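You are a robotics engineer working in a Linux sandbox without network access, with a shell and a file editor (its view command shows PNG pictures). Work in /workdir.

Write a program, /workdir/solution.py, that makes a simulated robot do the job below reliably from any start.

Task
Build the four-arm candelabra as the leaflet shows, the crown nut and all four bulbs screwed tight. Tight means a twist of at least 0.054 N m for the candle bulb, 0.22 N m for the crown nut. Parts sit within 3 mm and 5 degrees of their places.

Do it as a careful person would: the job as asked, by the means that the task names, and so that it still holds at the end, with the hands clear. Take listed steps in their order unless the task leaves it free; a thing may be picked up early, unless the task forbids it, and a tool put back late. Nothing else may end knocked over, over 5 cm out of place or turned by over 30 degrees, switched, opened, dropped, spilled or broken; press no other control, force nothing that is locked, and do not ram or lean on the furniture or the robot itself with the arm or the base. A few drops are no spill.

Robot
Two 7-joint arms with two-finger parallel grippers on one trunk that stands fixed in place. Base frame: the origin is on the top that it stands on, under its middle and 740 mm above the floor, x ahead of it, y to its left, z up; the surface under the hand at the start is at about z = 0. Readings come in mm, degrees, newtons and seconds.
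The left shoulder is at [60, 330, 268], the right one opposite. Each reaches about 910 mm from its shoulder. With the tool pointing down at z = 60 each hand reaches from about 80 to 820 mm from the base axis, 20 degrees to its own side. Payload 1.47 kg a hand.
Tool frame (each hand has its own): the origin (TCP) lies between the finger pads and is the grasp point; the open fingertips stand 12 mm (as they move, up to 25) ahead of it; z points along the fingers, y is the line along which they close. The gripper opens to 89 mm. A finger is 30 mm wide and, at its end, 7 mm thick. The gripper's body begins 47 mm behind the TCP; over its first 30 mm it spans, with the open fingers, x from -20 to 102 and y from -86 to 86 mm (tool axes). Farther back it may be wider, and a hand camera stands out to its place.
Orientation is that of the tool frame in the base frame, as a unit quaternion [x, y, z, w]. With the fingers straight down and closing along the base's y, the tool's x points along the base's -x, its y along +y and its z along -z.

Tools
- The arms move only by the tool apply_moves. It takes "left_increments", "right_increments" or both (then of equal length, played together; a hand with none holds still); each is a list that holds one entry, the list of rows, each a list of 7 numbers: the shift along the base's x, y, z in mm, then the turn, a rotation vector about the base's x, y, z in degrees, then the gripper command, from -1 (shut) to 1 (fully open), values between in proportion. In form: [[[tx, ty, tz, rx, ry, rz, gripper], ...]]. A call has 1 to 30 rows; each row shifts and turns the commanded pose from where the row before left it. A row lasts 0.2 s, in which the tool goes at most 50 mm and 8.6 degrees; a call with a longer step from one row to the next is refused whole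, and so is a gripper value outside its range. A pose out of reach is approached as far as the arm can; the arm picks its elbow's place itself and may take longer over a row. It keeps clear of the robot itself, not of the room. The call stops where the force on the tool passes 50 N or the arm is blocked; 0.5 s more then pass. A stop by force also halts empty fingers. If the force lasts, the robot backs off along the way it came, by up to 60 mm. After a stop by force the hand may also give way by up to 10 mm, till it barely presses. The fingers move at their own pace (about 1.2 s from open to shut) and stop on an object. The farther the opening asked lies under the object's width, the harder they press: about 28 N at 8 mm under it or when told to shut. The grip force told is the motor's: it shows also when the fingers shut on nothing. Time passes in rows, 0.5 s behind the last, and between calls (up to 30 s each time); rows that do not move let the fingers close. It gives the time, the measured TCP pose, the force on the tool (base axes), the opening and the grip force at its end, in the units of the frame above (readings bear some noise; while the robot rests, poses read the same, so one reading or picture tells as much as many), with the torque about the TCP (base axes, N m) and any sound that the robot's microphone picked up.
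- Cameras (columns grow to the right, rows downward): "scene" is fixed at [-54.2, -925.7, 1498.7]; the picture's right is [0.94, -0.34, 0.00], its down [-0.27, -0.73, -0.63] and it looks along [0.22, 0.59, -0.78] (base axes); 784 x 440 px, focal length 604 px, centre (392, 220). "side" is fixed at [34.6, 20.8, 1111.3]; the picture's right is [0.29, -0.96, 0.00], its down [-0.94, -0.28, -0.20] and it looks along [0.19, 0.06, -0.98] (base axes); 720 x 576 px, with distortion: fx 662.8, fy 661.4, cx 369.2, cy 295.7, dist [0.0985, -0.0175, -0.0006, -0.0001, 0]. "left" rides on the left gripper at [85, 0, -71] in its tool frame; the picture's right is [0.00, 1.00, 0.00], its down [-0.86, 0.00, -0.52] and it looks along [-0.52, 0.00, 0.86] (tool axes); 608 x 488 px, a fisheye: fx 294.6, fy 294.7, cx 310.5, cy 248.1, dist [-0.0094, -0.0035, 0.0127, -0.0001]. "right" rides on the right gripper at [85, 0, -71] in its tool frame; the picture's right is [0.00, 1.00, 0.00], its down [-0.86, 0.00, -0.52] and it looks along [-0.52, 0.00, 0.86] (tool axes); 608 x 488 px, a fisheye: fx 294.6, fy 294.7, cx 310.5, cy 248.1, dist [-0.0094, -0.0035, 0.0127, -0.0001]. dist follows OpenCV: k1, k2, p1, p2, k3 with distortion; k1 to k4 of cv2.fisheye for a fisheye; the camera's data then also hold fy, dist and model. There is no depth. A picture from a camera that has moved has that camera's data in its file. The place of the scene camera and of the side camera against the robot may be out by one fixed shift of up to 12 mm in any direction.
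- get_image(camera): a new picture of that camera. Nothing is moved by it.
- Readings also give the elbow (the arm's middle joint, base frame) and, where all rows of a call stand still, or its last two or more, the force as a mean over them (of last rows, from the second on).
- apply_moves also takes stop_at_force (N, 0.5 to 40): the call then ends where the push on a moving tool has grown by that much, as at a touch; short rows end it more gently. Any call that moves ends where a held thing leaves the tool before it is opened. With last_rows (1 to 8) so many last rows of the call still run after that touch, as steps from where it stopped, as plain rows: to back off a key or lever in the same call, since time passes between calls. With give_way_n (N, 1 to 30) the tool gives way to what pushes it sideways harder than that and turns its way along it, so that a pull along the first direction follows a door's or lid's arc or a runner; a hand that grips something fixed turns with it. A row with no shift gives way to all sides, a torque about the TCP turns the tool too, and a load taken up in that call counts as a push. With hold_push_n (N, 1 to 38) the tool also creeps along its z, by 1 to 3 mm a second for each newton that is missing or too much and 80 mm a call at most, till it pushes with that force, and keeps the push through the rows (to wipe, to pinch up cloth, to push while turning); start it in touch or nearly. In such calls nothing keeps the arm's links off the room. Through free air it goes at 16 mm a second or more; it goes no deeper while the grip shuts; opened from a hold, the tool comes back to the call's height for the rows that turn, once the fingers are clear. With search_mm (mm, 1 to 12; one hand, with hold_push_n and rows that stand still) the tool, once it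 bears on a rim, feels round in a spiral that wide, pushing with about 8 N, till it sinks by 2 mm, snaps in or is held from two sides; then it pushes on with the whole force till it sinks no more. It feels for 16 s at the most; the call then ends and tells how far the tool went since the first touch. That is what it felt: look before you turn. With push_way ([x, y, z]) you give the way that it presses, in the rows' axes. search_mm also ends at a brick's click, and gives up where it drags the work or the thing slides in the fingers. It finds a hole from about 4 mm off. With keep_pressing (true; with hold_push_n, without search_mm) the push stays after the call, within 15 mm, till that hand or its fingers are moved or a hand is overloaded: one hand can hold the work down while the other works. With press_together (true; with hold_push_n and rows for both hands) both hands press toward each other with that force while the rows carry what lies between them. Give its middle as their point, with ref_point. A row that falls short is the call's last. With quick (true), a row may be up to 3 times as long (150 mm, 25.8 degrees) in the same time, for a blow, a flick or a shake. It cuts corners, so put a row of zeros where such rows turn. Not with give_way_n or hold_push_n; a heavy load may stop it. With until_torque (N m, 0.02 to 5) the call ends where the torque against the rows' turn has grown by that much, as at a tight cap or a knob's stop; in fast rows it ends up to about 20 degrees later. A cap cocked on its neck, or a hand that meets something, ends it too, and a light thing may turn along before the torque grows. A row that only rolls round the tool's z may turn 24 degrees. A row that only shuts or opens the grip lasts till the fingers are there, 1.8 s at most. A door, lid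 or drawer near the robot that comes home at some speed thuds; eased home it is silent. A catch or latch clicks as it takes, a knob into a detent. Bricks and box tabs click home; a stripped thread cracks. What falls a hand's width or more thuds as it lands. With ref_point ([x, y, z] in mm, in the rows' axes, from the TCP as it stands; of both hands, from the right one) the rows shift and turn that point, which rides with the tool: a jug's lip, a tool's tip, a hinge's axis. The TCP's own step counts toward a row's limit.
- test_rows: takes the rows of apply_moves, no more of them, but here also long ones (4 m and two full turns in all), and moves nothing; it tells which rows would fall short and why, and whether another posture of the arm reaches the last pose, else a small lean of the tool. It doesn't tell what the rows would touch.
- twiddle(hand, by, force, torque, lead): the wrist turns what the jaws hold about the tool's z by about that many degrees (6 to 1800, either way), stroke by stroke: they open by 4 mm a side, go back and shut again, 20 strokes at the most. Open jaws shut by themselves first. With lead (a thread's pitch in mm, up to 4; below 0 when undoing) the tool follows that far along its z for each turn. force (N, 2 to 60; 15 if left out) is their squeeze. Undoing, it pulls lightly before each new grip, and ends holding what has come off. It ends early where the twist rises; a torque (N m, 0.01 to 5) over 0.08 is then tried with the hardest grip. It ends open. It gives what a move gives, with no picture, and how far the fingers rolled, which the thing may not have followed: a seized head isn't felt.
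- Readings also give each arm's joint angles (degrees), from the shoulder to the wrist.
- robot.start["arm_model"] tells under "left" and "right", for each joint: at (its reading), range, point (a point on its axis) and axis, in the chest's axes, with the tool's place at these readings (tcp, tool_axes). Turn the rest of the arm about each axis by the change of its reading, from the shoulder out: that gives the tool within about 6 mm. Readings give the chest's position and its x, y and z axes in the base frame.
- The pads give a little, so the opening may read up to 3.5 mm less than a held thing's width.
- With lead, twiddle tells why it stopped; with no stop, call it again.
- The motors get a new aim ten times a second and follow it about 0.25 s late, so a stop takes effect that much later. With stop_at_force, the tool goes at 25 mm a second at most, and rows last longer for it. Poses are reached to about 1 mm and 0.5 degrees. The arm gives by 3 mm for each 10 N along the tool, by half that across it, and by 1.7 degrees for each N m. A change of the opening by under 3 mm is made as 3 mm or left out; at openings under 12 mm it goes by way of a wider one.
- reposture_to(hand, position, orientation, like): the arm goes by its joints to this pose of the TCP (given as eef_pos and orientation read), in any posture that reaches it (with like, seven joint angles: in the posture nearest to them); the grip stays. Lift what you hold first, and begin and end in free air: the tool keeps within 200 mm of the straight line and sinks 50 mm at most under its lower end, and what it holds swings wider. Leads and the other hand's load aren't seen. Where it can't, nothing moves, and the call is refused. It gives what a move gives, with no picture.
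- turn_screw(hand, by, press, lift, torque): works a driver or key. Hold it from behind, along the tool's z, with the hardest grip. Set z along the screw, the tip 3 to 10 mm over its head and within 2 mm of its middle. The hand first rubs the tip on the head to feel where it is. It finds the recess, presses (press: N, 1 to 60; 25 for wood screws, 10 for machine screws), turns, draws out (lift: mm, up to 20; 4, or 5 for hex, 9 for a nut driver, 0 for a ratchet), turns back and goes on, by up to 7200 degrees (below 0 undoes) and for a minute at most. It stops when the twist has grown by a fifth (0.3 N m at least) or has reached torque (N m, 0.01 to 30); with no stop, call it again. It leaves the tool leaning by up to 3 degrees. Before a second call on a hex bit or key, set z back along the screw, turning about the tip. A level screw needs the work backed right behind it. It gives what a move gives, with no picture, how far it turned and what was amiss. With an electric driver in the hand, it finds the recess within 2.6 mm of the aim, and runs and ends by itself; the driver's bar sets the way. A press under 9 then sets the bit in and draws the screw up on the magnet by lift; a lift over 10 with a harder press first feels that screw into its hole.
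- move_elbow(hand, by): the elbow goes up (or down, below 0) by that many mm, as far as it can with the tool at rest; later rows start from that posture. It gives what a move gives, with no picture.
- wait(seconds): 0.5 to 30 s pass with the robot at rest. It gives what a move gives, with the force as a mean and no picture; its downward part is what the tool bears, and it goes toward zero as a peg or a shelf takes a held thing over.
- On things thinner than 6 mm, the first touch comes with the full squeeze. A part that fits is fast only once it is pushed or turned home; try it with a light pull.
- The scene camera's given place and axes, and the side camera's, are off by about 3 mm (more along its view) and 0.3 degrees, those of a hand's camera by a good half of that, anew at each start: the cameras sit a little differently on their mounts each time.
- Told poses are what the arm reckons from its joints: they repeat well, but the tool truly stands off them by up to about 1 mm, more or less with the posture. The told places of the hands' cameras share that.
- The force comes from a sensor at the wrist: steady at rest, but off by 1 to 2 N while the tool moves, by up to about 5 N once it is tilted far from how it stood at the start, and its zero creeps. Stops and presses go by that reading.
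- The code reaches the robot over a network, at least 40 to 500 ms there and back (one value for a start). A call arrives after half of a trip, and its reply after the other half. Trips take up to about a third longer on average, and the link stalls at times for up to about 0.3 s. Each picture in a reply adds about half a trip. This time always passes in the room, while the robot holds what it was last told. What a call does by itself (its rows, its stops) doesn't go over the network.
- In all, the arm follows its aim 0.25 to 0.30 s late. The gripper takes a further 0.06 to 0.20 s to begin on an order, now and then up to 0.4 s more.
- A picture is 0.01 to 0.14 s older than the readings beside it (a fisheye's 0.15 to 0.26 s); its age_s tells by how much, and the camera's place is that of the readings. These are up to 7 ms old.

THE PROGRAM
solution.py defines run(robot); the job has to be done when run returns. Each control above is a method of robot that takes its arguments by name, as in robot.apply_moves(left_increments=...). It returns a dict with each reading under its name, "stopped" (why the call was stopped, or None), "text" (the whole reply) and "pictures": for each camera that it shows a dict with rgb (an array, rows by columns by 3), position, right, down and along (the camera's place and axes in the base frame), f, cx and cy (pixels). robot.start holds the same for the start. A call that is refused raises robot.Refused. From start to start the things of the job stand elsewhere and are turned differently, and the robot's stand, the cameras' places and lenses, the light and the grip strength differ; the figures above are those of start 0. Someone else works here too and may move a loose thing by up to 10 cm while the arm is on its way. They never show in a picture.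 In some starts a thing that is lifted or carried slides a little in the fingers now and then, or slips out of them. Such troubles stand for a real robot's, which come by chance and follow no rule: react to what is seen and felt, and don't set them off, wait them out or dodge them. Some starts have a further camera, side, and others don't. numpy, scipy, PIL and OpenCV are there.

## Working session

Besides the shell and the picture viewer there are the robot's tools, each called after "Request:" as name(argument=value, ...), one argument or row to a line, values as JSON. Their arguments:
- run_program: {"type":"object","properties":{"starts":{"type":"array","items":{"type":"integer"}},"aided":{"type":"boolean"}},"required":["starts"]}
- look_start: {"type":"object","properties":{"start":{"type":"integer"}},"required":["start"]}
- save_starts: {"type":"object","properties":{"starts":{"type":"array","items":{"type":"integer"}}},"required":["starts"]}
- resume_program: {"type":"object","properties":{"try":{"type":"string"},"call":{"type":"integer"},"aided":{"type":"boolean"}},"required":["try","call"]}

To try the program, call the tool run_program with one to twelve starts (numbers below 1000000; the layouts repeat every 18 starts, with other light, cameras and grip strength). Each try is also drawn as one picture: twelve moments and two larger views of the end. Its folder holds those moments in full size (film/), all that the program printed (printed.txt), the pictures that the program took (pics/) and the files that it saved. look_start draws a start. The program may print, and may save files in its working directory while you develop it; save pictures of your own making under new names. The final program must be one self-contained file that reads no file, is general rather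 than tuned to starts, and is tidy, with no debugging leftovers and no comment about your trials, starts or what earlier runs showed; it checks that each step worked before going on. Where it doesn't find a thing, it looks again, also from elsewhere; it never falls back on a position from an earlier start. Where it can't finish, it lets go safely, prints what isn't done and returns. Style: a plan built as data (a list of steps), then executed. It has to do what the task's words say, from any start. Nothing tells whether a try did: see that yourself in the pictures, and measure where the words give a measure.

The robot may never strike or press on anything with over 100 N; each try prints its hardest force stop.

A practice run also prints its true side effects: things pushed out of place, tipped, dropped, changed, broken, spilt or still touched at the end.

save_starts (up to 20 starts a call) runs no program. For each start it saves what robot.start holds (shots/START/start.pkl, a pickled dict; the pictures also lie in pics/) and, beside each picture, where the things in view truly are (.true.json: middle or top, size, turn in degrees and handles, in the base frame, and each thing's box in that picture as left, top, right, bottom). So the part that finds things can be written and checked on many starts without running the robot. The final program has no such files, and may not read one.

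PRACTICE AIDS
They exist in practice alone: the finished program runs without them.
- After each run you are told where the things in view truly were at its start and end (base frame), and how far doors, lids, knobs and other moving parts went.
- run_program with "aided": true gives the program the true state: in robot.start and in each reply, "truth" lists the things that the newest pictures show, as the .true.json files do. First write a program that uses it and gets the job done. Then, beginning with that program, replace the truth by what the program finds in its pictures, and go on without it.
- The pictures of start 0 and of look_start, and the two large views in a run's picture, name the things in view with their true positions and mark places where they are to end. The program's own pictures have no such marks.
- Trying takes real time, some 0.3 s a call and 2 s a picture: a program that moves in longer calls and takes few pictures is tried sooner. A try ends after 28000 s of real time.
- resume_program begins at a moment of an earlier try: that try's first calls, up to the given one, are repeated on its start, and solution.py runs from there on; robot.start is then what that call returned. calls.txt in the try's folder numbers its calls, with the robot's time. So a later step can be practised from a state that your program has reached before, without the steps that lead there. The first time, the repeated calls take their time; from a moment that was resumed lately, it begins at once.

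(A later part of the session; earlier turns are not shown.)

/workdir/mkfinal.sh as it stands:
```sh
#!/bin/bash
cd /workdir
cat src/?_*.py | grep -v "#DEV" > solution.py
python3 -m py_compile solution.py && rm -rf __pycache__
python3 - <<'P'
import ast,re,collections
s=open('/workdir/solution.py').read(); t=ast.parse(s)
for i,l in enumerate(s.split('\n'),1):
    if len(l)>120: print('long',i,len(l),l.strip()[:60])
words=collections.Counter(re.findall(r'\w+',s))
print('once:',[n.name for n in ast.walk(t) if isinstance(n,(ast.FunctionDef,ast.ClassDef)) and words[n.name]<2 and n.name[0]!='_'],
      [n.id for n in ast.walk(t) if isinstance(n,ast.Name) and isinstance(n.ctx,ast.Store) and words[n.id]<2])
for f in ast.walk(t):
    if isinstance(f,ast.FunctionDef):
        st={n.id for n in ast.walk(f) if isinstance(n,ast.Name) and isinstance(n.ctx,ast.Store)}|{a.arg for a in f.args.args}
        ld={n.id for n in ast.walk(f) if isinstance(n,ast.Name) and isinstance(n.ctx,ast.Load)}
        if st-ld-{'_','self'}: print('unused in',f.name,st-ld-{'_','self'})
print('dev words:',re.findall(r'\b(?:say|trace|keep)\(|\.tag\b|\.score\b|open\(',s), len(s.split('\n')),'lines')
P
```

Request:
run_program(
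  starts=[18000,18005,18008,18010,18011,18012,18015,18017,18002,18004,18013,18016],
)

```text
start 18000: the program ran to its end; ended at 1647 s after 832 calls; force stops 0; side effects: none; picture: runs/041_start18000/film.png
truly, at the start (base frame, mm): candelabra stand middle [327.0, 80.0, 55.0], turned -72.0 degrees; candelabra arm middle [408.0, 494.0, 54.0], turned 169.0 degrees; enamel drip cup middle [209.0, 514.0, 7.0], turned -101.0 degrees; candle sleeve middle [470.0, 32.0, 19.0], turned -80.0 degrees; candelabra arm middle [396.0, 435.0, 54.0], turned 169.0 degrees; enamel drip cup middle [153.0, 408.0, 7.0], turned -115.0 degrees; candle sleeve middle [340.0, -88.0, 19.0], turned -114.0 degrees; candelabra arm middle [385.0, 377.0, 54.0], turned 169.0 degrees; enamel drip cup middle [140.0, 229.0, 7.0], turned -115.0 degrees; candle sleeve middle [331.0, -194.0, 19.0], turned -91.0 degrees; candelabra arm middle [373.0, 318.0, 54.0], turned 169.0 degrees; enamel drip cup middle [315.0, 218.0, 7.0], turned -85.0 degrees; candle sleeve middle [239.0, -206.0, 19.0], turned -80.0 degrees; candle bulb middle [448.0, -119.0, 51.0], turned 79.0 degrees; candle bulb middle [437.0, -178.0, 51.0], turned 79.0 degrees; candle bulb middle [426.0, -237.0, 51.0], turned 79.0 degrees
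truly, at the end (base frame, mm): candelabra stand middle [327.0, 79.0, 55.0], turned -72.0 degrees; candelabra arm middle [305.0, 144.0, 104.0], turned 108.0 degrees; enamel drip cup middle [292.0, 183.0, 111.0], turned 53.0 degrees; candle sleeve middle [430.0, 114.0, 127.0], turned -123.0 degrees; candelabra arm middle [348.0, 14.0, 104.0], turned -72.0 degrees; enamel drip cup middle [223.0, 45.0, 111.0], turned -127.0 degrees; candle sleeve middle [223.0, 45.0, 127.0], turned -81.0 degrees; candelabra arm middle [392.0, 101.0, 104.0], turned 19.0 degrees; enamel drip cup middle [361.0, -24.0, 111.0], turned -112.0 degrees; candle sleeve middle [292.0, 183.0, 127.0], turned 3.0 degrees; candelabra arm middle [262.0, 58.0, 104.0], turned -162.0 degrees; enamel drip cup middle [430.0, 114.0, 111.0], turned 53.0 degrees; candle sleeve middle [361.0, -24.0, 127.0], turned -16.0 degrees; candle bulb middle [361.0, -24.0, 173.0], turned -157.0 degrees; candle bulb middle [293.0, 183.0, 172.0], turned -128.0 degrees; candle bulb middle [431.0, 114.0, 172.0], turned 8.0 degrees
The candelabra is built.

start 18005: the program ran to its end; ended at 2231 s after 1325 calls; force stops 0; side effects: none; picture: runs/041_start18005/film.png
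truly, at the start (base frame, mm): candelabra stand middle [309.0, 9.0, 55.0], turned -30.0 degrees; candelabra arm middle [398.0, 414.0, 54.0], turned -175.0 degrees; enamel drip cup middle [177.0, 432.0, 7.0], turned -86.0 degrees; candle sleeve middle [323.0, -220.0, 19.0], turned -94.0 degrees; candelabra arm middle [404.0, 354.0, 54.0], turned -175.0 degrees; enamel drip cup middle [175.0, 278.0, 7.0], turned -80.0 degrees; candle sleeve middle [274.0, -275.0, 19.0], turned -73.0 degrees; candelabra arm middle [409.0, 295.0, 54.0], turned -175.0 degrees; enamel drip cup middle [323.0, 154.0, 7.0], turned -106.0 degrees; candle sleeve middle [236.0, -335.0, 19.0], turned -86.0 degrees; candelabra arm middle [415.0, 235.0, 54.0], turned -175.0 degrees; enamel drip cup middle [164.0, 130.0, 7.0], turned -102.0 degrees; candle sleeve middle [230.0, -406.0, 19.0], turned -53.0 degrees; candle bulb middle [465.0, -158.0, 51.0], turned 70.0 degrees; candle bulb middle [444.0, -214.0, 51.0], turned 70.0 degrees; candle bulb middle [423.0, -271.0, 51.0], turned 70.0 degrees
truly, at the end (base frame, mm): candelabra stand middle [310.0, 9.0, 55.0], turned -29.0 degrees; candelabra arm middle [369.0, -26.0, 104.0], turned -30.0 degrees; enamel drip cup middle [215.0, 61.0, 111.0], turned -159.0 degrees; candle sleeve middle [215.0, 61.0, 127.0], turned 56.0 degrees; candelabra arm middle [250.0, 42.0, 104.0], turned 151.0 degrees; enamel drip cup middle [257.0, -87.0, 111.0], turned -110.0 degrees; candle sleeve middle [257.0, -87.0, 127.0], turned -58.0 degrees; candelabra arm middle [344.0, 68.0, 104.0], turned 61.0 degrees; enamel drip cup middle [363.0, 103.0, 111.0], turned -166.0 degrees; candle sleeve middle [404.0, -46.0, 127.0], turned 48.0 degrees; candelabra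 arm middle [276.0, -51.0, 104.0], turned -119.0 degrees; enamel drip cup middle [404.0, -46.0, 111.0], turned -86.0 degrees; candle sleeve middle [363.0, 103.0, 127.0], turned 68.0 degrees; candle bulb middle [364.0, 104.0, 173.0], turned 8.0 degrees; candle bulb middle [214.0, 61.0, 172.0], turned 7.0 degrees; candle bulb middle [256.0, -87.0, 172.0], turned -5.0 degrees
set in arm 1: the arm has moved between the fingers
set in arm 1: the arm has moved between the fingers
set in arm 4: the arm has moved between the fingers
set on the crown nut: the crown nut is not where it was
The candelabra is built.

start 18008: the program ran to its end; ended at 1741 s after 834 calls; force stops 0; side effects: none; picture: runs/041_start18008/film.png
truly, at the start (base frame, mm): candelabra stand middle [343.0, 72.0, 55.0], turned -19.0 degrees; candelabra arm middle [414.0, 443.0, 54.0], turned -179.0 degrees; enamel drip cup middle [150.0, 388.0, 7.0], turned -128.0 degrees; candle sleeve middle [311.0, -69.0, 19.0], turned -114.0 degrees; candelabra arm middle [415.0, 383.0, 54.0], turned -179.0 degrees; enamel drip cup middle [239.0, 420.0, 7.0], turned -109.0 degrees; candle sleeve middle [296.0, -171.0, 19.0], turned -84.0 degrees; candelabra arm middle [416.0, 323.0, 54.0], turned -179.0 degrees; enamel drip cup middle [184.0, 307.0, 7.0], turned -91.0 degrees; candle sleeve middle [306.0, -224.0, 19.0], turned -125.0 degrees; candelabra arm middle [417.0, 263.0, 54.0], turned -179.0 degrees; enamel drip cup middle [135.0, 169.0, 7.0], turned -86.0 degrees; candle sleeve middle [232.0, -316.0, 19.0], turned -76.0 degrees; candle bulb middle [405.0, -112.0, 51.0], turned 102.0 degrees; candle bulb middle [417.0, -170.0, 51.0], turned 102.0 degrees; candle bulb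 middle [430.0, -229.0, 51.0], turned 102.0 degrees
truly, at the end (base frame, mm): candelabra stand middle [343.0, 72.0, 55.0], turned -19.0 degrees; candelabra arm middle [408.0, 50.0, 104.0], turned -19.0 degrees; enamel drip cup middle [309.0, -31.0, 111.0], turned -72.0 degrees; candle sleeve middle [379.0, 175.0, 127.0], turned -13.0 degrees; candelabra arm middle [365.0, 137.0, 104.0], turned 71.0 degrees; enamel drip cup middle [379.0, 175.0, 111.0], turned -84.0 degrees; candle sleeve middle [446.0, 37.0, 127.0], turned 151.0 degrees; candelabra arm middle [278.0, 94.0, 104.0], turned 161.0 degrees; enamel drip cup middle [239.0, 107.0, 111.0], turned 130.0 degrees; candle sleeve middle [309.0, -31.0, 127.0], turned 127.0 degrees; candelabra arm middle [321.0, 7.0, 104.0], turned -108.0 degrees; enamel drip cup middle [446.0, 37.0, 111.0], turned -150.0 degrees; candle sleeve middle [239.0, 107.0, 127.0], turned -33.0 degrees; candle bulb middle [446.0, 37.0, 172.0], turned 23.0 degrees; candle bulb middle [309.0, -32.0, 172.0], turned 23.0 degrees; candle bulb middle [378.0, 175.0, 173.0], turned -82.0 degrees
The candelabra is built.

start 18010: the program ran to its end; ended at 1721 s after 975 calls; force stops 0; side effects: none; picture: runs/041_start18010/film.png
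truly, at the start (base frame, mm): candelabra stand middle [376.0, 67.0, 55.0], turned -43.0 degrees; candelabra arm middle [372.0, 528.0, 54.0], turned -179.0 degrees; enamel drip cup middle [122.0, 478.0, 7.0], turned -64.0 degrees; candle sleeve middle [312.0, -88.0, 19.0], turned -112.0 degrees; candelabra arm middle [373.0, 468.0, 54.0], turned -179.0 degrees; enamel drip cup middle [162.0, 339.0, 7.0], turned -79.0 degrees; candle sleeve middle [239.0, -96.0, 19.0], turned -64.0 degrees; candelabra arm middle [373.0, 408.0, 54.0], turned -179.0 degrees; enamel drip cup middle [248.0, 395.0, 7.0], turned -80.0 degrees; candle sleeve middle [307.0, -207.0, 19.0], turned -115.0 degrees; candelabra arm middle [374.0, 348.0, 54.0], turned -179.0 degrees; enamel drip cup middle [176.0, 210.0, 7.0], turned -105.0 degrees; candle sleeve middle [339.0, -308.0, 19.0], turned -88.0 degrees; candle bulb middle [450.0, -103.0, 51.0], turned 82.0 degrees; candle bulb middle [442.0, -162.0, 51.0], turned 82.0 degrees; candle bulb middle [433.0, -222.0, 51.0], turned 82.0 degrees
truly, at the end (base frame, mm): candelabra stand middle [376.0, 67.0, 55.0], turned -43.0 degrees; candelabra arm middle [326.0, 114.0, 104.0], turned 137.0 degrees; enamel drip cup middle [450.0, 148.0, 111.0], turned -119.0 degrees; candle sleeve middle [457.0, -7.0, 127.0], turned -93.0 degrees; candelabra arm middle [427.0, 21.0, 104.0], turned -43.0 degrees; enamel drip cup middle [302.0, -13.0, 111.0], turned -32.0 degrees; candle sleeve middle [296.0, 141.0, 127.0], turned 134.0 degrees; candelabra arm middle [329.0, 17.0, 104.0], turned -133.0 degrees; enamel drip cup middle [296.0, 141.0, 111.0], turned -3.0 degrees; candle sleeve middle [450.0, 148.0, 127.0], turned 7.0 degrees; candelabra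 arm middle [423.0, 118.0, 104.0], turned 47.0 degrees; enamel drip cup middle [457.0, -7.0, 111.0], turned 137.0 degrees; candle sleeve middle [302.0, -13.0, 127.0], turned 155.0 degrees; candle bulb middle [296.0, 141.0, 173.0], turned 25.0 degrees; candle bulb middle [302.0, -13.0, 172.0], turned 160.0 degrees; candle bulb middle [456.0, -7.0, 173.0], turned 10.0 degrees
set on drip cup 2: the fingers did not close on the part
The candelabra is built.

start 18011: the program ran to its end; ended at 1756 s after 866 calls; force stops 0; side effects: none; picture: runs/041_start18011/film.png
truly, at the start (base frame, mm): candelabra stand middle [358.0, 116.0, 55.0], turned -23.0 degrees; candelabra arm middle [418.0, 529.0, 54.0], turned 170.0 degrees; enamel drip cup middle [126.0, 446.0, 7.0], turned -109.0 degrees; candle sleeve middle [233.0, -62.0, 19.0], turned -60.0 degrees; candelabra arm middle [407.0, 470.0, 54.0], turned 170.0 degrees; enamel drip cup middle [232.0, 441.0, 7.0], turned -106.0 degrees; candle sleeve middle [362.0, -88.0, 19.0], turned -117.0 degrees; candelabra arm middle [396.0, 411.0, 54.0], turned 170.0 degrees; enamel drip cup middle [152.0, 227.0, 7.0], turned -58.0 degrees; candle sleeve middle [311.0, -195.0, 19.0], turned -112.0 degrees; candelabra arm middle [385.0, 352.0, 54.0], turned 170.0 degrees; enamel drip cup middle [265.0, 297.0, 7.0], turned -66.0 degrees; candle sleeve middle [294.0, -251.0, 19.0], turned -69.0 degrees; candle bulb middle [452.0, -105.0, 51.0], turned 92.0 degrees; candle bulb middle [454.0, -165.0, 51.0], turned 92.0 degrees; candle bulb middle [456.0, -225.0, 51.0], turned 92.0 degrees
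truly, at the end (base frame, mm): candelabra stand middle [357.0, 118.0, 55.0], turned -21.0 degrees; candelabra arm middle [382.0, 182.0, 104.0], turned 68.0 degrees; enamel drip cup middle [316.0, 16.0, 111.0], turned -86.0 degrees; candle sleeve middle [397.0, 219.0, 127.0], turned -22.0 degrees; candelabra arm middle [420.0, 92.0, 104.0], turned -23.0 degrees; enamel drip cup middle [397.0, 220.0, 111.0], turned -143.0 degrees; candle sleeve middle [457.0, 77.0, 127.0], turned -81.0 degrees; candelabra arm middle [293.0, 143.0, 104.0], turned 158.0 degrees; enamel drip cup middle [255.0, 158.0, 111.0], turned -110.0 degrees; candle sleeve middle [255.0, 158.0, 127.0], turned 105.0 degrees; candelabra arm middle [332.0, 54.0, 104.0], turned -112.0 degrees; enamel drip cup middle [457.0, 76.0, 111.0], turned -148.0 degrees; candle sleeve middle [316.0, 16.0, 127.0], turned -1.0 degrees; candle bulb middle [317.0, 16.0, 172.0], turned -125.0 degrees; candle bulb middle [397.0, 219.0, 173.0], turned -90.0 degrees; candle bulb middle [255.0, 158.0, 172.0], turned 54.0 degrees
The candelabra is built.

start 18012: the program ran to its end; ended at 1700 s after 872 calls; force stops 0; side effects: none; picture: runs/041_start18012/film.png
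truly, at the start (base frame, mm): candelabra stand middle [307.0, -8.0, 55.0], turned -55.0 degrees; candelabra arm middle [366.0, 369.0, 54.0], turned -178.0 degrees; enamel drip cup middle [234.0, 456.0, 7.0], turned -65.0 degrees; candle sleeve middle [264.0, -188.0, 19.0], turned -99.0 degrees; candelabra arm middle [368.0, 309.0, 54.0], turned -178.0 degrees; enamel drip cup middle [197.0, 340.0, 7.0], turned -110.0 degrees; candle sleeve middle [301.0, -267.0, 19.0], turned -104.0 degrees; candelabra arm middle [371.0, 249.0, 54.0], turned -178.0 degrees; enamel drip cup middle [143.0, 203.0, 7.0], turned -58.0 degrees; candle sleeve middle [347.0, -322.0, 19.0], turned -74.0 degrees; candelabra arm middle [374.0, 189.0, 54.0], turned -178.0 degrees; enamel drip cup middle [226.0, 177.0, 7.0], turned -83.0 degrees; candle sleeve middle [292.0, -375.0, 19.0], turned -90.0 degrees; candle bulb middle [440.0, -175.0, 51.0], turned 90.0 degrees; candle bulb middle [440.0, -235.0, 51.0], turned 90.0 degrees; candle bulb middle [439.0, -295.0, 51.0], turned 90.0 degrees
truly, at the end (base frame, mm): candelabra stand middle [307.0, -8.0, 55.0], turned -55.0 degrees; candelabra arm middle [268.0, 48.0, 104.0], turned 125.0 degrees; enamel drip cup middle [245.0, 81.0, 111.0], turned -44.0 degrees; candle sleeve middle [218.0, -72.0, 127.0], turned 97.0 degrees; candelabra arm middle [347.0, -64.0, 104.0], turned -55.0 degrees; enamel drip cup middle [370.0, -98.0, 111.0], turned 75.0 degrees; candle sleeve middle [245.0, 81.0, 127.0], turned -148.0 degrees; candelabra arm middle [363.0, 32.0, 104.0], turned 35.0 degrees; enamel drip cup middle [218.0, -72.0, 111.0], turned 174.0 degrees; candle sleeve middle [396.0, 55.0, 127.0], turned -24.0 degrees; candelabra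 arm middle [251.0, -48.0, 104.0], turned -145.0 degrees; enamel drip cup middle [397.0, 55.0, 111.0], turned -17.0 degrees; candle sleeve middle [370.0, -98.0, 127.0], turned -99.0 degrees; candle bulb middle [245.0, 81.0, 172.0], turned 19.0 degrees; candle bulb middle [218.0, -71.0, 172.0], turned -84.0 degrees; candle bulb middle [396.0, 55.0, 173.0], turned 175.0 degrees
The candelabra is built.

start 18015: the program ran to its end; ended at 1861 s after 1045 calls; force stops 0; side effects: none; picture: runs/041_start18015/film.png
truly, at the start (base frame, mm): candelabra stand middle [363.0, 103.0, 55.0], turned -60.0 degrees; candelabra arm middle [398.0, 431.0, 54.0], turned 172.0 degrees; enamel drip cup middle [173.0, 453.0, 7.0], turned -121.0 degrees; candle sleeve middle [264.0, -113.0, 19.0], turned -64.0 degrees; candelabra arm middle [389.0, 372.0, 54.0], turned 172.0 degrees; enamel drip cup middle [248.0, 443.0, 7.0], turned -89.0 degrees; candle sleeve middle [337.0, -134.0, 19.0], turned -103.0 degrees; candelabra arm middle [381.0, 312.0, 54.0], turned 172.0 degrees; enamel drip cup middle [202.0, 345.0, 7.0], turned -107.0 degrees; candle sleeve middle [226.0, -255.0, 19.0], turned -123.0 degrees; candelabra arm middle [372.0, 253.0, 54.0], turned 172.0 degrees; enamel drip cup middle [128.0, 165.0, 7.0], turned -116.0 degrees; candle sleeve middle [304.0, -301.0, 19.0], turned -103.0 degrees; candle bulb middle [457.0, -60.0, 51.0], turned 78.0 degrees; candle bulb middle [445.0, -118.0, 51.0], turned 78.0 degrees; candle bulb middle [432.0, -177.0, 51.0], turned 78.0 degrees
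truly, at the end (base frame, mm): candelabra stand middle [318.0, 124.0, 55.0], turned -60.0 degrees; candelabra arm middle [352.0, 65.0, 104.0], turned -60.0 degrees; enamel drip cup middle [263.0, 218.0, 111.0], turned 137.0 degrees; candle sleeve middle [224.0, 69.0, 127.0], turned -49.0 degrees; candelabra arm middle [283.0, 183.0, 104.0], turned 120.0 degrees; enamel drip cup middle [224.0, 69.0, 111.0], turned -59.0 degrees; candle sleeve middle [411.0, 179.0, 127.0], turned -14.0 degrees; candelabra arm middle [258.0, 90.0, 104.0], turned -150.0 degrees; enamel drip cup middle [372.0, 29.0, 111.0], turned -138.0 degrees; candle sleeve middle [263.0, 218.0, 127.0], turned -123.0 degrees; candelabra arm middle [377.0, 159.0, 104.0], turned 31.0 degrees; enamel drip cup middle [411.0, 179.0, 111.0], turned -146.0 degrees; candle sleeve middle [372.0, 30.0, 127.0], turned 136.0 degrees; candle bulb middle [372.0, 30.0, 173.0], turned -162.0 degrees; candle bulb middle [263.0, 219.0, 172.0], turned -72.0 degrees; candle bulb middle [412.0, 180.0, 172.0], turned -102.0 degrees
The candelabra is built.

start 18017: the program ran to its end; ended at 1967 s after 873 calls; force stops 0; side effects: none; picture: runs/041_start18017/film.png
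truly, at the start (base frame, mm): candelabra stand middle [315.0, 22.0, 55.0], turned -76.0 degrees; candelabra arm middle [411.0, 369.0, 54.0], turned -175.0 degrees; enamel drip cup middle [162.0, 410.0, 7.0], turned -53.0 degrees; candle sleeve middle [319.0, -100.0, 19.0], turned -60.0 degrees; candelabra arm middle [416.0, 310.0, 54.0], turned -175.0 degrees; enamel drip cup middle [146.0, 209.0, 7.0], turned -62.0 degrees; candle sleeve middle [273.0, -299.0, 19.0], turned -92.0 degrees; candelabra arm middle [421.0, 250.0, 54.0], turned -175.0 degrees; enamel drip cup middle [257.0, 257.0, 7.0], turned -85.0 degrees; candle sleeve middle [220.0, -325.0, 19.0], turned -87.0 degrees; candelabra arm middle [426.0, 190.0, 54.0], turned -175.0 degrees; enamel drip cup middle [247.0, 170.0, 7.0], turned -108.0 degrees; candle sleeve middle [328.0, -299.0, 19.0], turned -84.0 degrees; candle bulb middle [442.0, -156.0, 51.0], turned 77.0 degrees; candle bulb middle [428.0, -215.0, 51.0], turned 77.0 degrees; candle bulb middle [415.0, -273.0, 51.0], turned 77.0 degrees
truly, at the end (base frame, mm): candelabra stand middle [315.0, 22.0, 55.0], turned -76.0 degrees; candelabra arm middle [332.0, -44.0, 104.0], turned -75.0 degrees; enamel drip cup middle [342.0, -84.0, 111.0], turned 68.0 degrees; candle sleeve middle [209.0, -5.0, 127.0], turned 120.0 degrees; candelabra arm middle [297.0, 89.0, 104.0], turned 105.0 degrees; enamel drip cup middle [209.0, -5.0, 111.0], turned -16.0 degrees; candle sleeve middle [420.0, 50.0, 127.0], turned 162.0 degrees; candelabra arm middle [248.0, 5.0, 104.0], turned -165.0 degrees; enamel drip cup middle [420.0, 50.0, 111.0], turned -25.0 degrees; candle sleeve middle [287.0, 127.0, 127.0], turned -28.0 degrees; candelabra arm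 middle [381.0, 39.0, 104.0], turned 14.0 degrees; enamel drip cup middle [287.0, 127.0, 111.0], turned -106.0 degrees; candle sleeve middle [342.0, -84.0, 127.0], turned 79.0 degrees; candle bulb middle [420.0, 49.0, 172.0], turned 151.0 degrees; candle bulb middle [209.0, -5.0, 172.0], turned -73.0 degrees; candle bulb middle [287.0, 128.0, 172.0], turned 167.0 degrees
The candelabra is built.

start 18002: the program ran to its end; ended at 2829 s after 1519 calls; force stops 0; side effects: none; picture: runs/041_start18002/film.png
truly, at the start (base frame, mm): candelabra stand middle [313.0, 23.0, 55.0], turned -74.0 degrees; candelabra arm middle [405.0, 363.0, 54.0], turned -178.0 degrees; enamel drip cup middle [164.0, 290.0, 7.0], turned -73.0 degrees; candle sleeve middle [360.0, -142.0, 19.0], turned -84.0 degrees; candelabra arm middle [408.0, 303.0, 54.0], turned -178.0 degrees; enamel drip cup middle [127.0, 205.0, 7.0], turned -118.0 degrees; candle sleeve middle [322.0, -260.0, 19.0], turned -73.0 degrees; candelabra arm middle [410.0, 244.0, 54.0], turned -178.0 degrees; enamel drip cup middle [281.0, 253.0, 7.0], turned -81.0 degrees; candle sleeve middle [343.0, -189.0, 19.0], turned -97.0 degrees; candelabra arm middle [413.0, 184.0, 54.0], turned -178.0 degrees; enamel drip cup middle [234.0, 182.0, 7.0], turned -86.0 degrees; candle sleeve middle [304.0, -410.0, 19.0], turned -94.0 degrees; candle bulb middle [467.0, -127.0, 51.0], turned 86.0 degrees; candle bulb middle [463.0, -187.0, 51.0], turned 86.0 degrees; candle bulb middle [458.0, -247.0, 51.0], turned 86.0 degrees
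truly, at the end (base frame, mm): candelabra stand middle [252.0, 44.0, 55.0], turned -76.0 degrees; candelabra arm middle [269.0, -23.0, 104.0], turned -76.0 degrees; enamel drip cup middle [279.0, -63.0, 111.0], turned -102.0 degrees; candle sleeve middle [358.0, 70.0, 127.0], turned -85.0 degrees; candelabra arm middle [319.0, 61.0, 104.0], turned 14.0 degrees; enamel drip cup middle [147.0, 17.0, 111.0], turned -41.0 degrees; candle sleeve middle [226.0, 150.0, 127.0], turned -164.0 degrees; candelabra arm middle [186.0, 27.0, 104.0], turned -165.0 degrees; enamel drip cup middle [226.0, 149.0, 111.0], turned -50.0 degrees; candle sleeve middle [279.0, -62.0, 127.0], turned 169.0 degrees; candelabra arm middle [236.0, 110.0, 104.0], turned 104.0 degrees; enamel drip cup middle [359.0, 70.0, 111.0], turned 122.0 degrees; candle sleeve middle [147.0, 16.0, 127.0], turned 132.0 degrees; candle bulb middle [279.0, -62.0, 172.0], turned -126.0 degrees; candle bulb middle [358.0, 70.0, 173.0], turned 176.0 degrees; candle bulb middle [226.0, 150.0, 172.0], turned 0.0 degrees
screw bulb 4 tight: the right hand was held up
screw bulb 4 tight: the right hand was held up
screw bulb 4 tight: the right hand could not get out of the way
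screw bulb 4 tight: the right hand could not get out of the way
screw bulb 4 tight: the right hand could not get out of the way
screw bulb 4 tight: the right hand could not get out of the way
screw bulb 4 tight: the right hand could not get out of the way
screw bulb 4 tight: the right hand could not get out of the way
screw bulb 4 tight: the right hand could not get out of the way
screw bulb 4 tight: the right hand could not get out of the way
screw bulb 4 tight: the right hand could not get out of the way
screw bulb 4 tight: the right hand could not get out of the way
Not done: screw bulb 4 tight

start 18004: the program ran to its end; ended at 1312 s after 923 calls; force stops 0; side effects: none; picture: runs/041_start18004/film.png
truly, at the start (base frame, mm): candelabra stand middle [259.0, 12.0, 55.0], turned -21.0 degrees; candelabra arm middle [355.0, 397.0, 54.0], turned 172.0 degrees; enamel drip cup middle [114.0, 485.0, 7.0], turned -118.0 degrees; candle sleeve middle [220.0, -131.0, 19.0], turned -121.0 degrees; candelabra arm middle [347.0, 337.0, 54.0], turned 172.0 degrees; enamel drip cup middle [161.0, 361.0, 7.0], turned -85.0 degrees; candle sleeve middle [269.0, -150.0, 19.0], turned -90.0 degrees; candelabra arm middle [339.0, 278.0, 54.0], turned 172.0 degrees; enamel drip cup middle [129.0, 221.0, 7.0], turned -92.0 degrees; candle sleeve middle [151.0, -230.0, 19.0], turned -58.0 degrees; candelabra arm middle [330.0, 218.0, 54.0], turned 172.0 degrees; enamel drip cup middle [210.0, 199.0, 7.0], turned -83.0 degrees; candle sleeve middle [320.0, -300.0, 19.0], turned -115.0 degrees; candle bulb middle [410.0, -124.0, 51.0], turned 94.0 degrees; candle bulb middle [414.0, -184.0, 51.0], turned 94.0 degrees; candle bulb middle [418.0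, -244.0, 51.0], turned 94.0 degrees
truly, at the end (base frame, mm): 
set on drip cup 1: the drip cup slipped out of the fingers
set on drip cup 1: the drip cup slipped out of the fingers
set on drip cup 1: the drip cup slipped out of the fingers
set on drip cup 4: the drip cup slipped out of the fingers
set on drip cup 4: the left hand could not get out of the way
set on drip cup 4: the left hand could not get out of the way
set on drip cup 4: the left hand could not get out of the way
set on drip cup 4: the left hand could not get out of the way
set on drip cup 4: the left hand could not get out of the way
set on drip cup 4: the left hand could not get out of the way
set on drip cup 4: the left hand could not get out of the way
set on drip cup 4: the left hand could not get out of the way
set on drip cup 4: the left hand could not get out of the way
set on drip cup 4: the left hand could not get out of the way
set on drip cup 4: the left hand could not get out of the way
Not done: set on drip cup 4; set on sleeve 1; set on sleeve 2; set on sleeve 3; set on sleeve 4; set in bulb 1; screw bulb 1 tight; set in bulb 2; screw bulb 2 tight; set in bulb 3; screw bulb 3 tight; set in bulb 4; screw bulb 4 tight

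start 18013: the program ran to its end; ended at 1669 s after 893 calls; force stops 0; side effects: none; picture: runs/041_start18013/film.png
truly, at the start (base frame, mm): candelabra stand middle [255.0, 23.0, 55.0], turned -34.0 degrees; candelabra arm middle [326.0, 395.0, 54.0], turned -179.0 degrees; enamel drip cup middle [199.0, 462.0, 7.0], turned -94.0 degrees; candle sleeve middle [179.0, -146.0, 19.0], turned -63.0 degrees; candelabra arm middle [327.0, 335.0, 54.0], turned -179.0 degrees; enamel drip cup middle [175.0, 384.0, 7.0], turned -121.0 degrees; candle sleeve middle [265.0, -173.0, 19.0], turned -80.0 degrees; candelabra arm middle [327.0, 275.0, 54.0], turned -179.0 degrees; enamel drip cup middle [113.0, 209.0, 7.0], turned -78.0 degrees; candle sleeve middle [291.0, -275.0, 19.0], turned -110.0 degrees; candelabra arm middle [328.0, 215.0, 54.0], turned -179.0 degrees; enamel drip cup middle [188.0, 193.0, 7.0], turned -82.0 degrees; candle sleeve middle [193.0, -340.0, 19.0], turned -86.0 degrees; candle bulb middle [387.0, -151.0, 51.0], turned 95.0 degrees; candle bulb middle [393.0, -211.0, 51.0], turned 95.0 degrees; candle bulb middle [398.0, -271.0, 51.0], turned 95.0 degrees
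truly, at the end (base frame, mm): candelabra stand middle [255.0, 23.0, 55.0], turned -34.0 degrees; candelabra arm middle [198.0, 62.0, 104.0], turned 146.0 degrees; enamel drip cup middle [165.0, 84.0, 111.0], turned 113.0 degrees; candle sleeve middle [345.0, -38.0, 127.0], turned 128.0 degrees; candelabra arm middle [294.0, 80.0, 104.0], turned 56.0 degrees; enamel drip cup middle [193.0, -67.0, 111.0], turned 174.0 degrees; candle sleeve middle [193.0, -66.0, 127.0], turned -146.0 degrees; candelabra arm middle [312.0, -15.0, 104.0], turned -34.0 degrees; enamel drip cup middle [316.0, 114.0, 111.0], turned -37.0 degrees; candle sleeve middle [316.0, 113.0, 127.0], turned -8.0 degrees; candelabra arm middle [216.0, -33.0, 104.0], turned -125.0 degrees; enamel drip cup middle [345.0, -39.0, 111.0], turned -86.0 degrees; candle sleeve middle [164.0, 84.0, 127.0], turned -61.0 degrees; candle bulb middle [316.0, 114.0, 173.0], turned 31.0 degrees; candle bulb middle [193.0, -67.0, 172.0], turned -45.0 degrees; candle bulb middle [345.0, -38.0, 172.0], turned 17.0 degrees
The candelabra is built.

start 18016: the program ran to its end; ended at 2694 s after 1506 calls; force stops 0; side effects: none; picture: runs/041_start18016/film.png
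truly, at the start (base frame, mm): candelabra stand middle [290.0, 8.0, 55.0], turned -23.0 degrees; candelabra arm middle [323.0, 453.0, 54.0], turned -170.0 degrees; enamel drip cup middle [116.0, 450.0, 7.0], turned -70.0 degrees; candle sleeve middle [225.0, -174.0, 19.0], turned -85.0 degrees; candelabra arm middle [333.0, 394.0, 54.0], turned -170.0 degrees; enamel drip cup middle [200.0, 380.0, 7.0], turned -89.0 degrees; candle sleeve middle [274.0, -143.0, 19.0], turned -61.0 degrees; candelabra arm middle [343.0, 334.0, 54.0], turned -170.0 degrees; enamel drip cup middle [119.0, 179.0, 7.0], turned -70.0 degrees; candle sleeve middle [225.0, -279.0, 19.0], turned -72.0 degrees; candelabra arm middle [354.0, 275.0, 54.0], turned -170.0 degrees; enamel drip cup middle [197.0, 260.0, 7.0], turned -100.0 degrees; candle sleeve middle [223.0, -230.0, 19.0], turned -87.0 degrees; candle bulb middle [370.0, -185.0, 51.0], turned 85.0 degrees; candle bulb middle [364.0, -245.0, 51.0], turned 85.0 degrees; candle bulb middle [359.0, -305.0, 51.0], turned 85.0 degrees
truly, at the end (base frame, mm): candelabra stand middle [290.0, 8.0, 55.0], turned -23.0 degrees; candelabra arm middle [263.0, -56.0, 104.0], turned -113.0 degrees; enamel drip cup middle [248.0, -93.0, 111.0], turned 32.0 degrees; candle sleeve middle [331.0, 108.0, 127.0], turned -34.0 degrees; candelabra arm middle [353.0, -18.0, 104.0], turned -22.0 degrees; enamel drip cup middle [189.0, 50.0, 111.0], turned 112.0 degrees; candle sleeve middle [391.0, -34.0, 127.0], turned 83.0 degrees; candelabra arm middle [316.0, 71.0, 104.0], turned 67.0 degrees; enamel drip cup middle [391.0, -33.0, 111.0], turned -169.0 degrees; candle sleeve middle [248.0, -93.0, 127.0], turned -66.0 degrees; candelabra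 arm middle [226.0, 34.0, 104.0], turned 157.0 degrees; enamel drip cup middle [332.0, 108.0, 111.0], turned -52.0 degrees; candle sleeve middle [190.0, 50.0, 127.0], turned 101.0 degrees; candle bulb middle [248.0, -93.0, 173.0], turned 3.0 degrees; candle bulb middle [391.0, -34.0, 172.0], turned -42.0 degrees; candle bulb middle [189.0, 50.0, 173.0], turned -177.0 degrees
set in arm 1: the arm slipped out of the fingers
set in arm 2: the arm has moved between the fingers
set in arm 3: no arm was in reach
set in arm 4: the arm is not where it was
set on drip cup 2: the drip cup slipped out of the fingers
The candelabra is built.
```

```bash
cd /workdir; ./mkfinal.sh; cat dev/lg.sh; L=runs/041_start18002/log.txt; n=$(grep -n "STEP set in bulb 4" $L | head -1 | cut -d: -f1); m=$(grep -n "FAILED screw bulb 4" $L | sed -n 3p | cut -d: -f1); echo $n $m; sed -n "$n,${m}p" $L | grep -v "# pic" | cut -c1-260 | tail -60
```

```text
once: ['run'] []
dev words: [] 1790 lines
#!/bin/bash
# lg.sh run from to
grep -v "^   \. \|# pic\|GAUGE\|SIGHT\|TRACK\|PRESSED\|TWIDDLED\|STROKE" /workdir/runs/$1/log.txt | awk -v a="$2" -v b="$3" 'index($0,a){f=1} f&&b!=""&&index($0,b){exit} f{print}' | sed -e 's/^SURVEY.*/SURVEY/' -e 's/ hand would fall short://' -e 's/Grip(point=array//' -e 's/width=np.float64//' | cut -c1-${4:-150} | uniq -c | sed 's/^ *1 //'
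1246 1326
SET bulb 1 [223.9 148.6 187.7  29.3   0.8   0.2]
   . 2377.5 r apply [ 458.3 -246.8  316.1 -239.8    0.1   -0.2] F [ 1.1 -0.2 -1.1] Mz 0.01 w 34.9 j [  7 -14   4 117   1  77  71]  
   . 2379.7 r repos [ 459.9 -138.7  315.7 -172.5    0.1   -0. ] F [ 1.3 -0.6 -0.9] Mz 0.02 w 34.9 j [ 25  -7   1 110   0  77  18] {'position': [459.71288252680466, -138.68301271966249, 315.6883405497717], 'like': [np.float64(25.67872118686959), -15, 0, 130, 0,
   . 2381.9 r repos [ 430.6  -25.4  315.8 -105.2    0.5   -0.3] F [ 1.3 -0.3 -1.3] Mz 0.02 w 34.9 j [ 33   0   7 103   0  77 -35] {'position': [430.6693047231965, -25.92169942805441, 315.6883405497717], 'like': [np.float64(39.53675484859106), -15, 0, 130, 0, 7
   . 2384.1 r repos [369.9  82.9 315.7 -38.1   0.6   0.3] F [ 1.6 -0.4 -1.5] Mz 0.03 w 34.9 j [ 49   7   4  94   0  78 -89] {'position': [369.29697009481356, 82.69413359867525, 315.6883405497717], 'like': [np.float64(53.09831992062552), -15, 0, 130, 0, 70, -88
   . 2386.3 r repos [276.6 178.2 315.   29.4   0.8   0.3] F [ 1.1 -0.2 -1.1] Mz 0.03 w 34.9 j [  49   16   21   84   -5   81 -139] {'position': [276.26087623069293, 177.90645134072008, 315.6883405497717], 'like': [np.float64(66.59799553088746), -15, 0, 130, 0,
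   . 2388.4 r apply [275.9 177.9 255.5  29.2   0.8   0.2] F [ 1.2 -0.3 -1.2] Mz 0.02 w 34.9 j [  49   16   21   94   -5   71 -139]  
   GAUGE 166 bulb 0.87 [ 0.1  0.  -0. ] [-0.2  0.  -0. ]
   TRACK 0.89 [0.4 0.3 0. ] -0.02
   SIGHT 0.9 [-0.2  0.2  0. ]
   . 2392.3 r apply [224.4 148.9 225.9  29.2   1.    0.9] F [ 1.2 -0.4 -1.2] Mz 0.02 w 34.9 j [  49    8   23  109   -2   64 -137]  
   GAUGE 167 bulb 0.85 [-0.1 -0.   0. ] [-0. -0.  0.]
   SIGHT 0.9 [-0.3  0.1  0. ]
   . 2396.3 r apply [224.3 148.9 207.5  29.2   1.    0.9] F [ 1.5 -0.5 -1.2] Mz 0.02 w 34.9 j [  49    9   23  111   -2   61 -137]  
   . 2399.8 r apply [224.2 148.9 195.8  29.2   0.7   0.8] F [ 1.7 -0.2 -0.6] Mz 0.03 w 34.9 j [  49   10   23  112   -3   60 -136] {'stop_at_force': 2.5} {'stopped': "stopped in row 13 (right hand): the force on the tool changed by as much as was asked; the co
   TOUCH [-0.6  0.   8.1]
   . 2401.8 r apply [223.5 149.6 194.7 -31.2   0.7   0.8] F [1.8 0.6 2.3] Mz 0.03 w 34.9 j [ 52   9  20 113  -3  58 -76] {'hold_push_n': 3.5, 'give_way_n': 1.5, 'until_torque': 0.12} {'right hand out of reach, approached as far as the arm can': "row 5 (row 5: 
   STROKE [-0.8  0.8  7. ]
STEP screw bulb 4 tight 0
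   . 2468.2 r twidd [225.  149.3 192.8 -24.7   1.1   0.4] F [ 1.6 -0.4 -1. ] Mz 0.02 w 51.2 j [ 42   9  30 113  -5  58 -81] {'by': 1080, 'lead': 2.8, 'torque': 0.07} {'fingers rolled': 413.0, 'strokes': 8}
   TWIDDLED 5.8 None 413.0
   . 2533.5 r twidd [224.6 149.5 191.3  -4.9   0.5  -0.4] F [ 1.4 -0.1 -1.1] Mz 0.02 w 51.2 j [ 36  11  37 113  -8  58 -98] {'by': 1080, 'lead': 2.8, 'torque': 0.07} {'fingers rolled': 400.0, 'strokes': 7}
   TWIDDLED 4.3 None 400.0
   . 2580.3 r twidd [224.7 149.3 191.2  34.9  -0.3  -0.7] F [ 1.6  0.3 -1.1] Mz 0.02 w 51.2 j [  30   12   44  112  -10   59 -136] {'by': 1080, 'lead': 2.8, 'torque': 0.07} {'stopped': 'the twist at the wrist rose to the torque asked for', 'fingers rolled': 18
   TWIDDLED 4.2 the twist at the wrist rose to the torque asked for 183.0
   . 2593.1 r twidd [224.6 149.4 191.2  34.6  -0.4  -0.8] F [ 1.5  0.2 -1.1] Mz 0.02 w 51.2 j [  30   12   44  112  -10   59 -136] {'by': 1080, 'lead': 2.8, 'torque': 0.07} {'stopped': 'the twist at the wrist rose to the torque asked for', 'fingers rolled': 1.
   TWIDDLED 4.2 the twist at the wrist rose to the torque asked for 1.0
   . 2594.7 r apply [224.6 149.4 191.1  34.6  -0.4  -0.8] F [ 1.7  0.1 -1.1] Mz 0.02 w 55.2 j [  30   12   44  112  -10   59 -136]  
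   . 2596.7 r apply [224.8 149.5 191.3 -25.8  -0.4  -0.9] F [ 1.7  0.  -1.1] Mz 0.01 w 55.2 j [ 36  12  37 111  -9  60 -76]  {'right hand out of reach, approached as far as the arm can': 'row 5 (row 5: the arm would meet the other arm; short by 0.0 mm and 9.0 
FAILED screw bulb 4 tight the right hand was held up
   . 2598.6 r apply [224.7 149.5 191.1 -25.7  -0.4  -0.9] F [ 1.5  0.1 -1.2] Mz 0.01 w 75.2 j [ 36  12  37 111  -9  60 -77]  
   . 2599.7 r apply [224.8 149.5 192.9 -25.7  -0.4  -0.9] F [ 1.9  0.2 -0.8] Mz 0.01 w 75.2 j [ 36  12  37 111  -9  60 -77]  {'right hand out of reach, approached as far as the arm can': 'row 1 (row 1: the arm would meet the other arm; short by 10.0 mm and 0.0
FAILED screw bulb 4 tight the right hand was held up
   . 2601.2 r apply [224.8 149.6 193.  -25.7  -0.4  -0.9] F [ 1.5  0.  -1.1] Mz 0.02 w 88.8 j [ 36  12  37 111  -9  60 -77]  
   unreachable right [ 210.  -589.8  330.  -350.     0.    20. ] right hand would fall short: row 1 (row 1: the arm would meet the other arm; short by 137.0 mm and 0.0 degrees; another posture of the arm reaches the last pose)
   . 2602.9 r apply [224.8 149.5 193.  -25.7  -0.4  -0.9] F [ 1.6  0.  -1.1] Mz 0.02 w 88.8 j [ 36  12  37 111  -9  60 -77]  {'right hand out of reach, approached as far as the arm can': 'row 1 (row 1: the arm would meet the other arm; short by 34.0 mm and 0.0
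   unreachable right [ 378.8 -415.4  330.  -305.     0.    20. ] right hand would fall short: row 1 (row 1: the arm would meet the other arm; short by 137.0 mm and 0.0 degrees; another posture of the arm reaches the last pose)
   . 2604.5 r apply [224.8 149.5 193.  -25.7  -0.4  -0.9] F [ 1.6  0.1 -1.1] Mz 0.01 w 88.8 j [ 36  12  37 111  -9  60 -77]  {'right hand out of reach, approached as far as the arm can': 'row 1 (row 1: the arm would meet the other arm; short by 34.0 mm and 0.0
   unreachable right [ 558.1 -373.6  330.  -295.     0.    20. ] right hand would fall short: row 1, 2 (row 1: the arm would meet the other arm; short by 137.0 mm and 0.0 degrees; another posture of the arm reaches the last pose)
   . 2606.1 r apply [224.8 149.5 193.  -25.7  -0.4  -0.9] F [ 1.6  0.2 -1.2] Mz 0.01 w 88.8 j [ 36  12  37 111  -9  60 -77]  {'right hand out of reach, approached as far as the arm can': 'row 1 (row 1: the arm would meet the other arm; short by 34.0 mm and 0.0
   unreachable right [ 467.  -95.  330. -260.    0.   20.] right hand would fall short: row 1, 2 (row 1: the arm would meet the other arm; short by 137.0 mm and 0.0 degrees; another posture of the arm reaches the last pose)
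   . 2607.7 r apply [224.8 149.5 193.  -25.7  -0.4  -0.9] F [ 1.7  0.  -1. ] Mz 0.01 w 88.8 j [ 36  12  37 111  -9  60 -77]  {'right hand out of reach, approached as far as the arm can': 'row 1 (row 1: the arm would meet the other arm; short by 34.0 mm and 0.0
   unreachable right [ 332.5 -230.8  330.  -270.     0.    20. ] right hand would fall short: row 1, 2 (row 1: the arm would meet the other arm; short by 137.0 mm and 0.0 degrees; another posture of the arm reaches the last pose)
   . 2609.3 r apply [224.8 149.5 193.  -25.7  -0.4  -0.9] F [ 1.6 -0.2 -1.2] Mz 0.0 w 88.8 j [ 36  12  37 111  -9  60 -77]  {'right hand out of reach, approached as far as the arm can': 'row 1 (row 1: the arm would meet the other arm; short by 34.0 mm and 0.0 
   unreachable right [ 226.3  -92.4  330.  -235.     0.    20. ] right hand would fall short: row 1, 2 (row 1: the arm would meet the other arm; short by 137.0 mm and 0.0 degrees; another posture of the arm reaches the last pose)
   . 2610.9 r apply [224.8 149.5 193.  -25.7  -0.4  -0.9] F [ 1.5 -0.1 -1.1] Mz 0.01 w 88.8 j [ 36  12  37 111  -9  60 -77]  {'right hand out of reach, approached as far as the arm can': 'row 1 (row 1: the arm would meet the other arm; short by 34.0 mm and 0.0
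   . 2612.6 l apply [274.3 510.3 330.  199.8   0.1   0.1] F [0.5 0.2 0.1] Mz 0.0 w 88.8 j [-38 -39  -1 134  -1  85 -20]  
   unreachable right [ 274.5 -510.   330.  -136.7    0.     0. ] right hand would fall short: row 1 (row 1: the arm would meet the other arm; short by 137.0 mm and 0.0 degrees; another posture of the arm reaches the last pose)
   . 2614.2 r apply [224.8 149.6 193.  -25.7  -0.4  -0.9] F [ 1.8  0.  -1.1] Mz 0.0 w 88.8 j [ 36  12  37 111  -9  60 -77]  {'right hand out of reach, approached as far as the arm can': 'row 1 (row 1: the arm would meet the other arm; short by 34.0 mm and 0.0 
   unreachable right [ 313.8 -448.3  330.  -121.7    0.     0. ] right hand would fall short: row 1 (row 1: the arm would meet the other arm; short by 137.0 mm and 0.0 degrees; another posture of the arm reaches the last pose)
   . 2615.9 r apply [224.8 149.6 193.  -25.7  -0.4  -0.9] F [ 1.8  0.  -1.3] Mz 0.01 w 88.8 j [ 36  12  37 111  -9  60 -77]  {'right hand out of reach, approached as far as the arm can': 'row 1 (row 1: the arm would meet the other arm; short by 34.0 mm and 0.0
   unreachable right [ 335.7 -378.6  330.  -106.7    0.     0. ] right hand would fall short: row 1 (row 1: the arm would meet the other arm; short by 137.0 mm and 0.0 degrees; another posture of the arm reaches the last pose)
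   . 2617.5 r apply [224.8 149.5 193.  -25.7  -0.4  -0.9] F [ 1.8  0.  -1.3] Mz 0.01 w 88.8 j [ 36  12  37 111  -9  60 -77]  {'right hand out of reach, approached as far as the arm can': 'row 1 (row 1: the arm would meet the other arm; short by 34.0 mm and 0.0
   unreachable right [ 338.9 -305.6  330.   -91.7    0.     0. ] right hand would fall short: row 1 (row 1: the arm would meet the other arm; short by 137.0 mm and 0.0 degrees; another posture of the arm reaches the last pose)
   . 2619.2 r apply [224.8 149.6 193.  -25.7  -0.4  -0.9] F [ 1.9  0.3 -1.1] Mz 0.02 w 88.8 j [ 36  12  37 111  -9  60 -77]  {'right hand out of reach, approached as far as the arm can': 'row 1 (row 1: the arm would meet the other arm; short by 34.0 mm and 0.0
   unreachable right [ 323.1 -234.2  330.   -76.7    0.     0. ] right hand would fall short: row 1 (row 1: the arm would meet the other arm; short by 137.0 mm and 0.0 degrees; another posture of the arm reaches the last pose)
   . 2620.8 r apply [224.8 149.6 193.  -25.7  -0.4  -0.9] F [ 1.9  0.1 -1.1] Mz 0.01 w 88.8 j [ 36  12  37 111  -9  60 -77]  {'right hand out of reach, approached as far as the arm can': 'row 1 (row 1: the arm would meet the other arm; short by 34.0 mm and 0.0
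   unreachable right [ 289.4 -169.4  330.   -61.7    0.     0. ] right hand would fall short: row 1 (row 1: the arm would meet the other arm; short by 137.0 mm and 0.0 degrees; another posture of the arm reaches the last pose)
   . 2622.5 r apply [224.8 149.5 193.  -25.7  -0.4  -0.9] F [ 1.8 -0.1 -1.2] Mz 0.01 w 88.8 j [ 36  12  37 111  -9  60 -77]  {'right hand out of reach, approached as far as the arm can': 'row 1 (row 1: the arm would meet the other arm; short by 34.0 mm and 0.0
FAILED screw bulb 4 tight the right hand could not get out of the way
```

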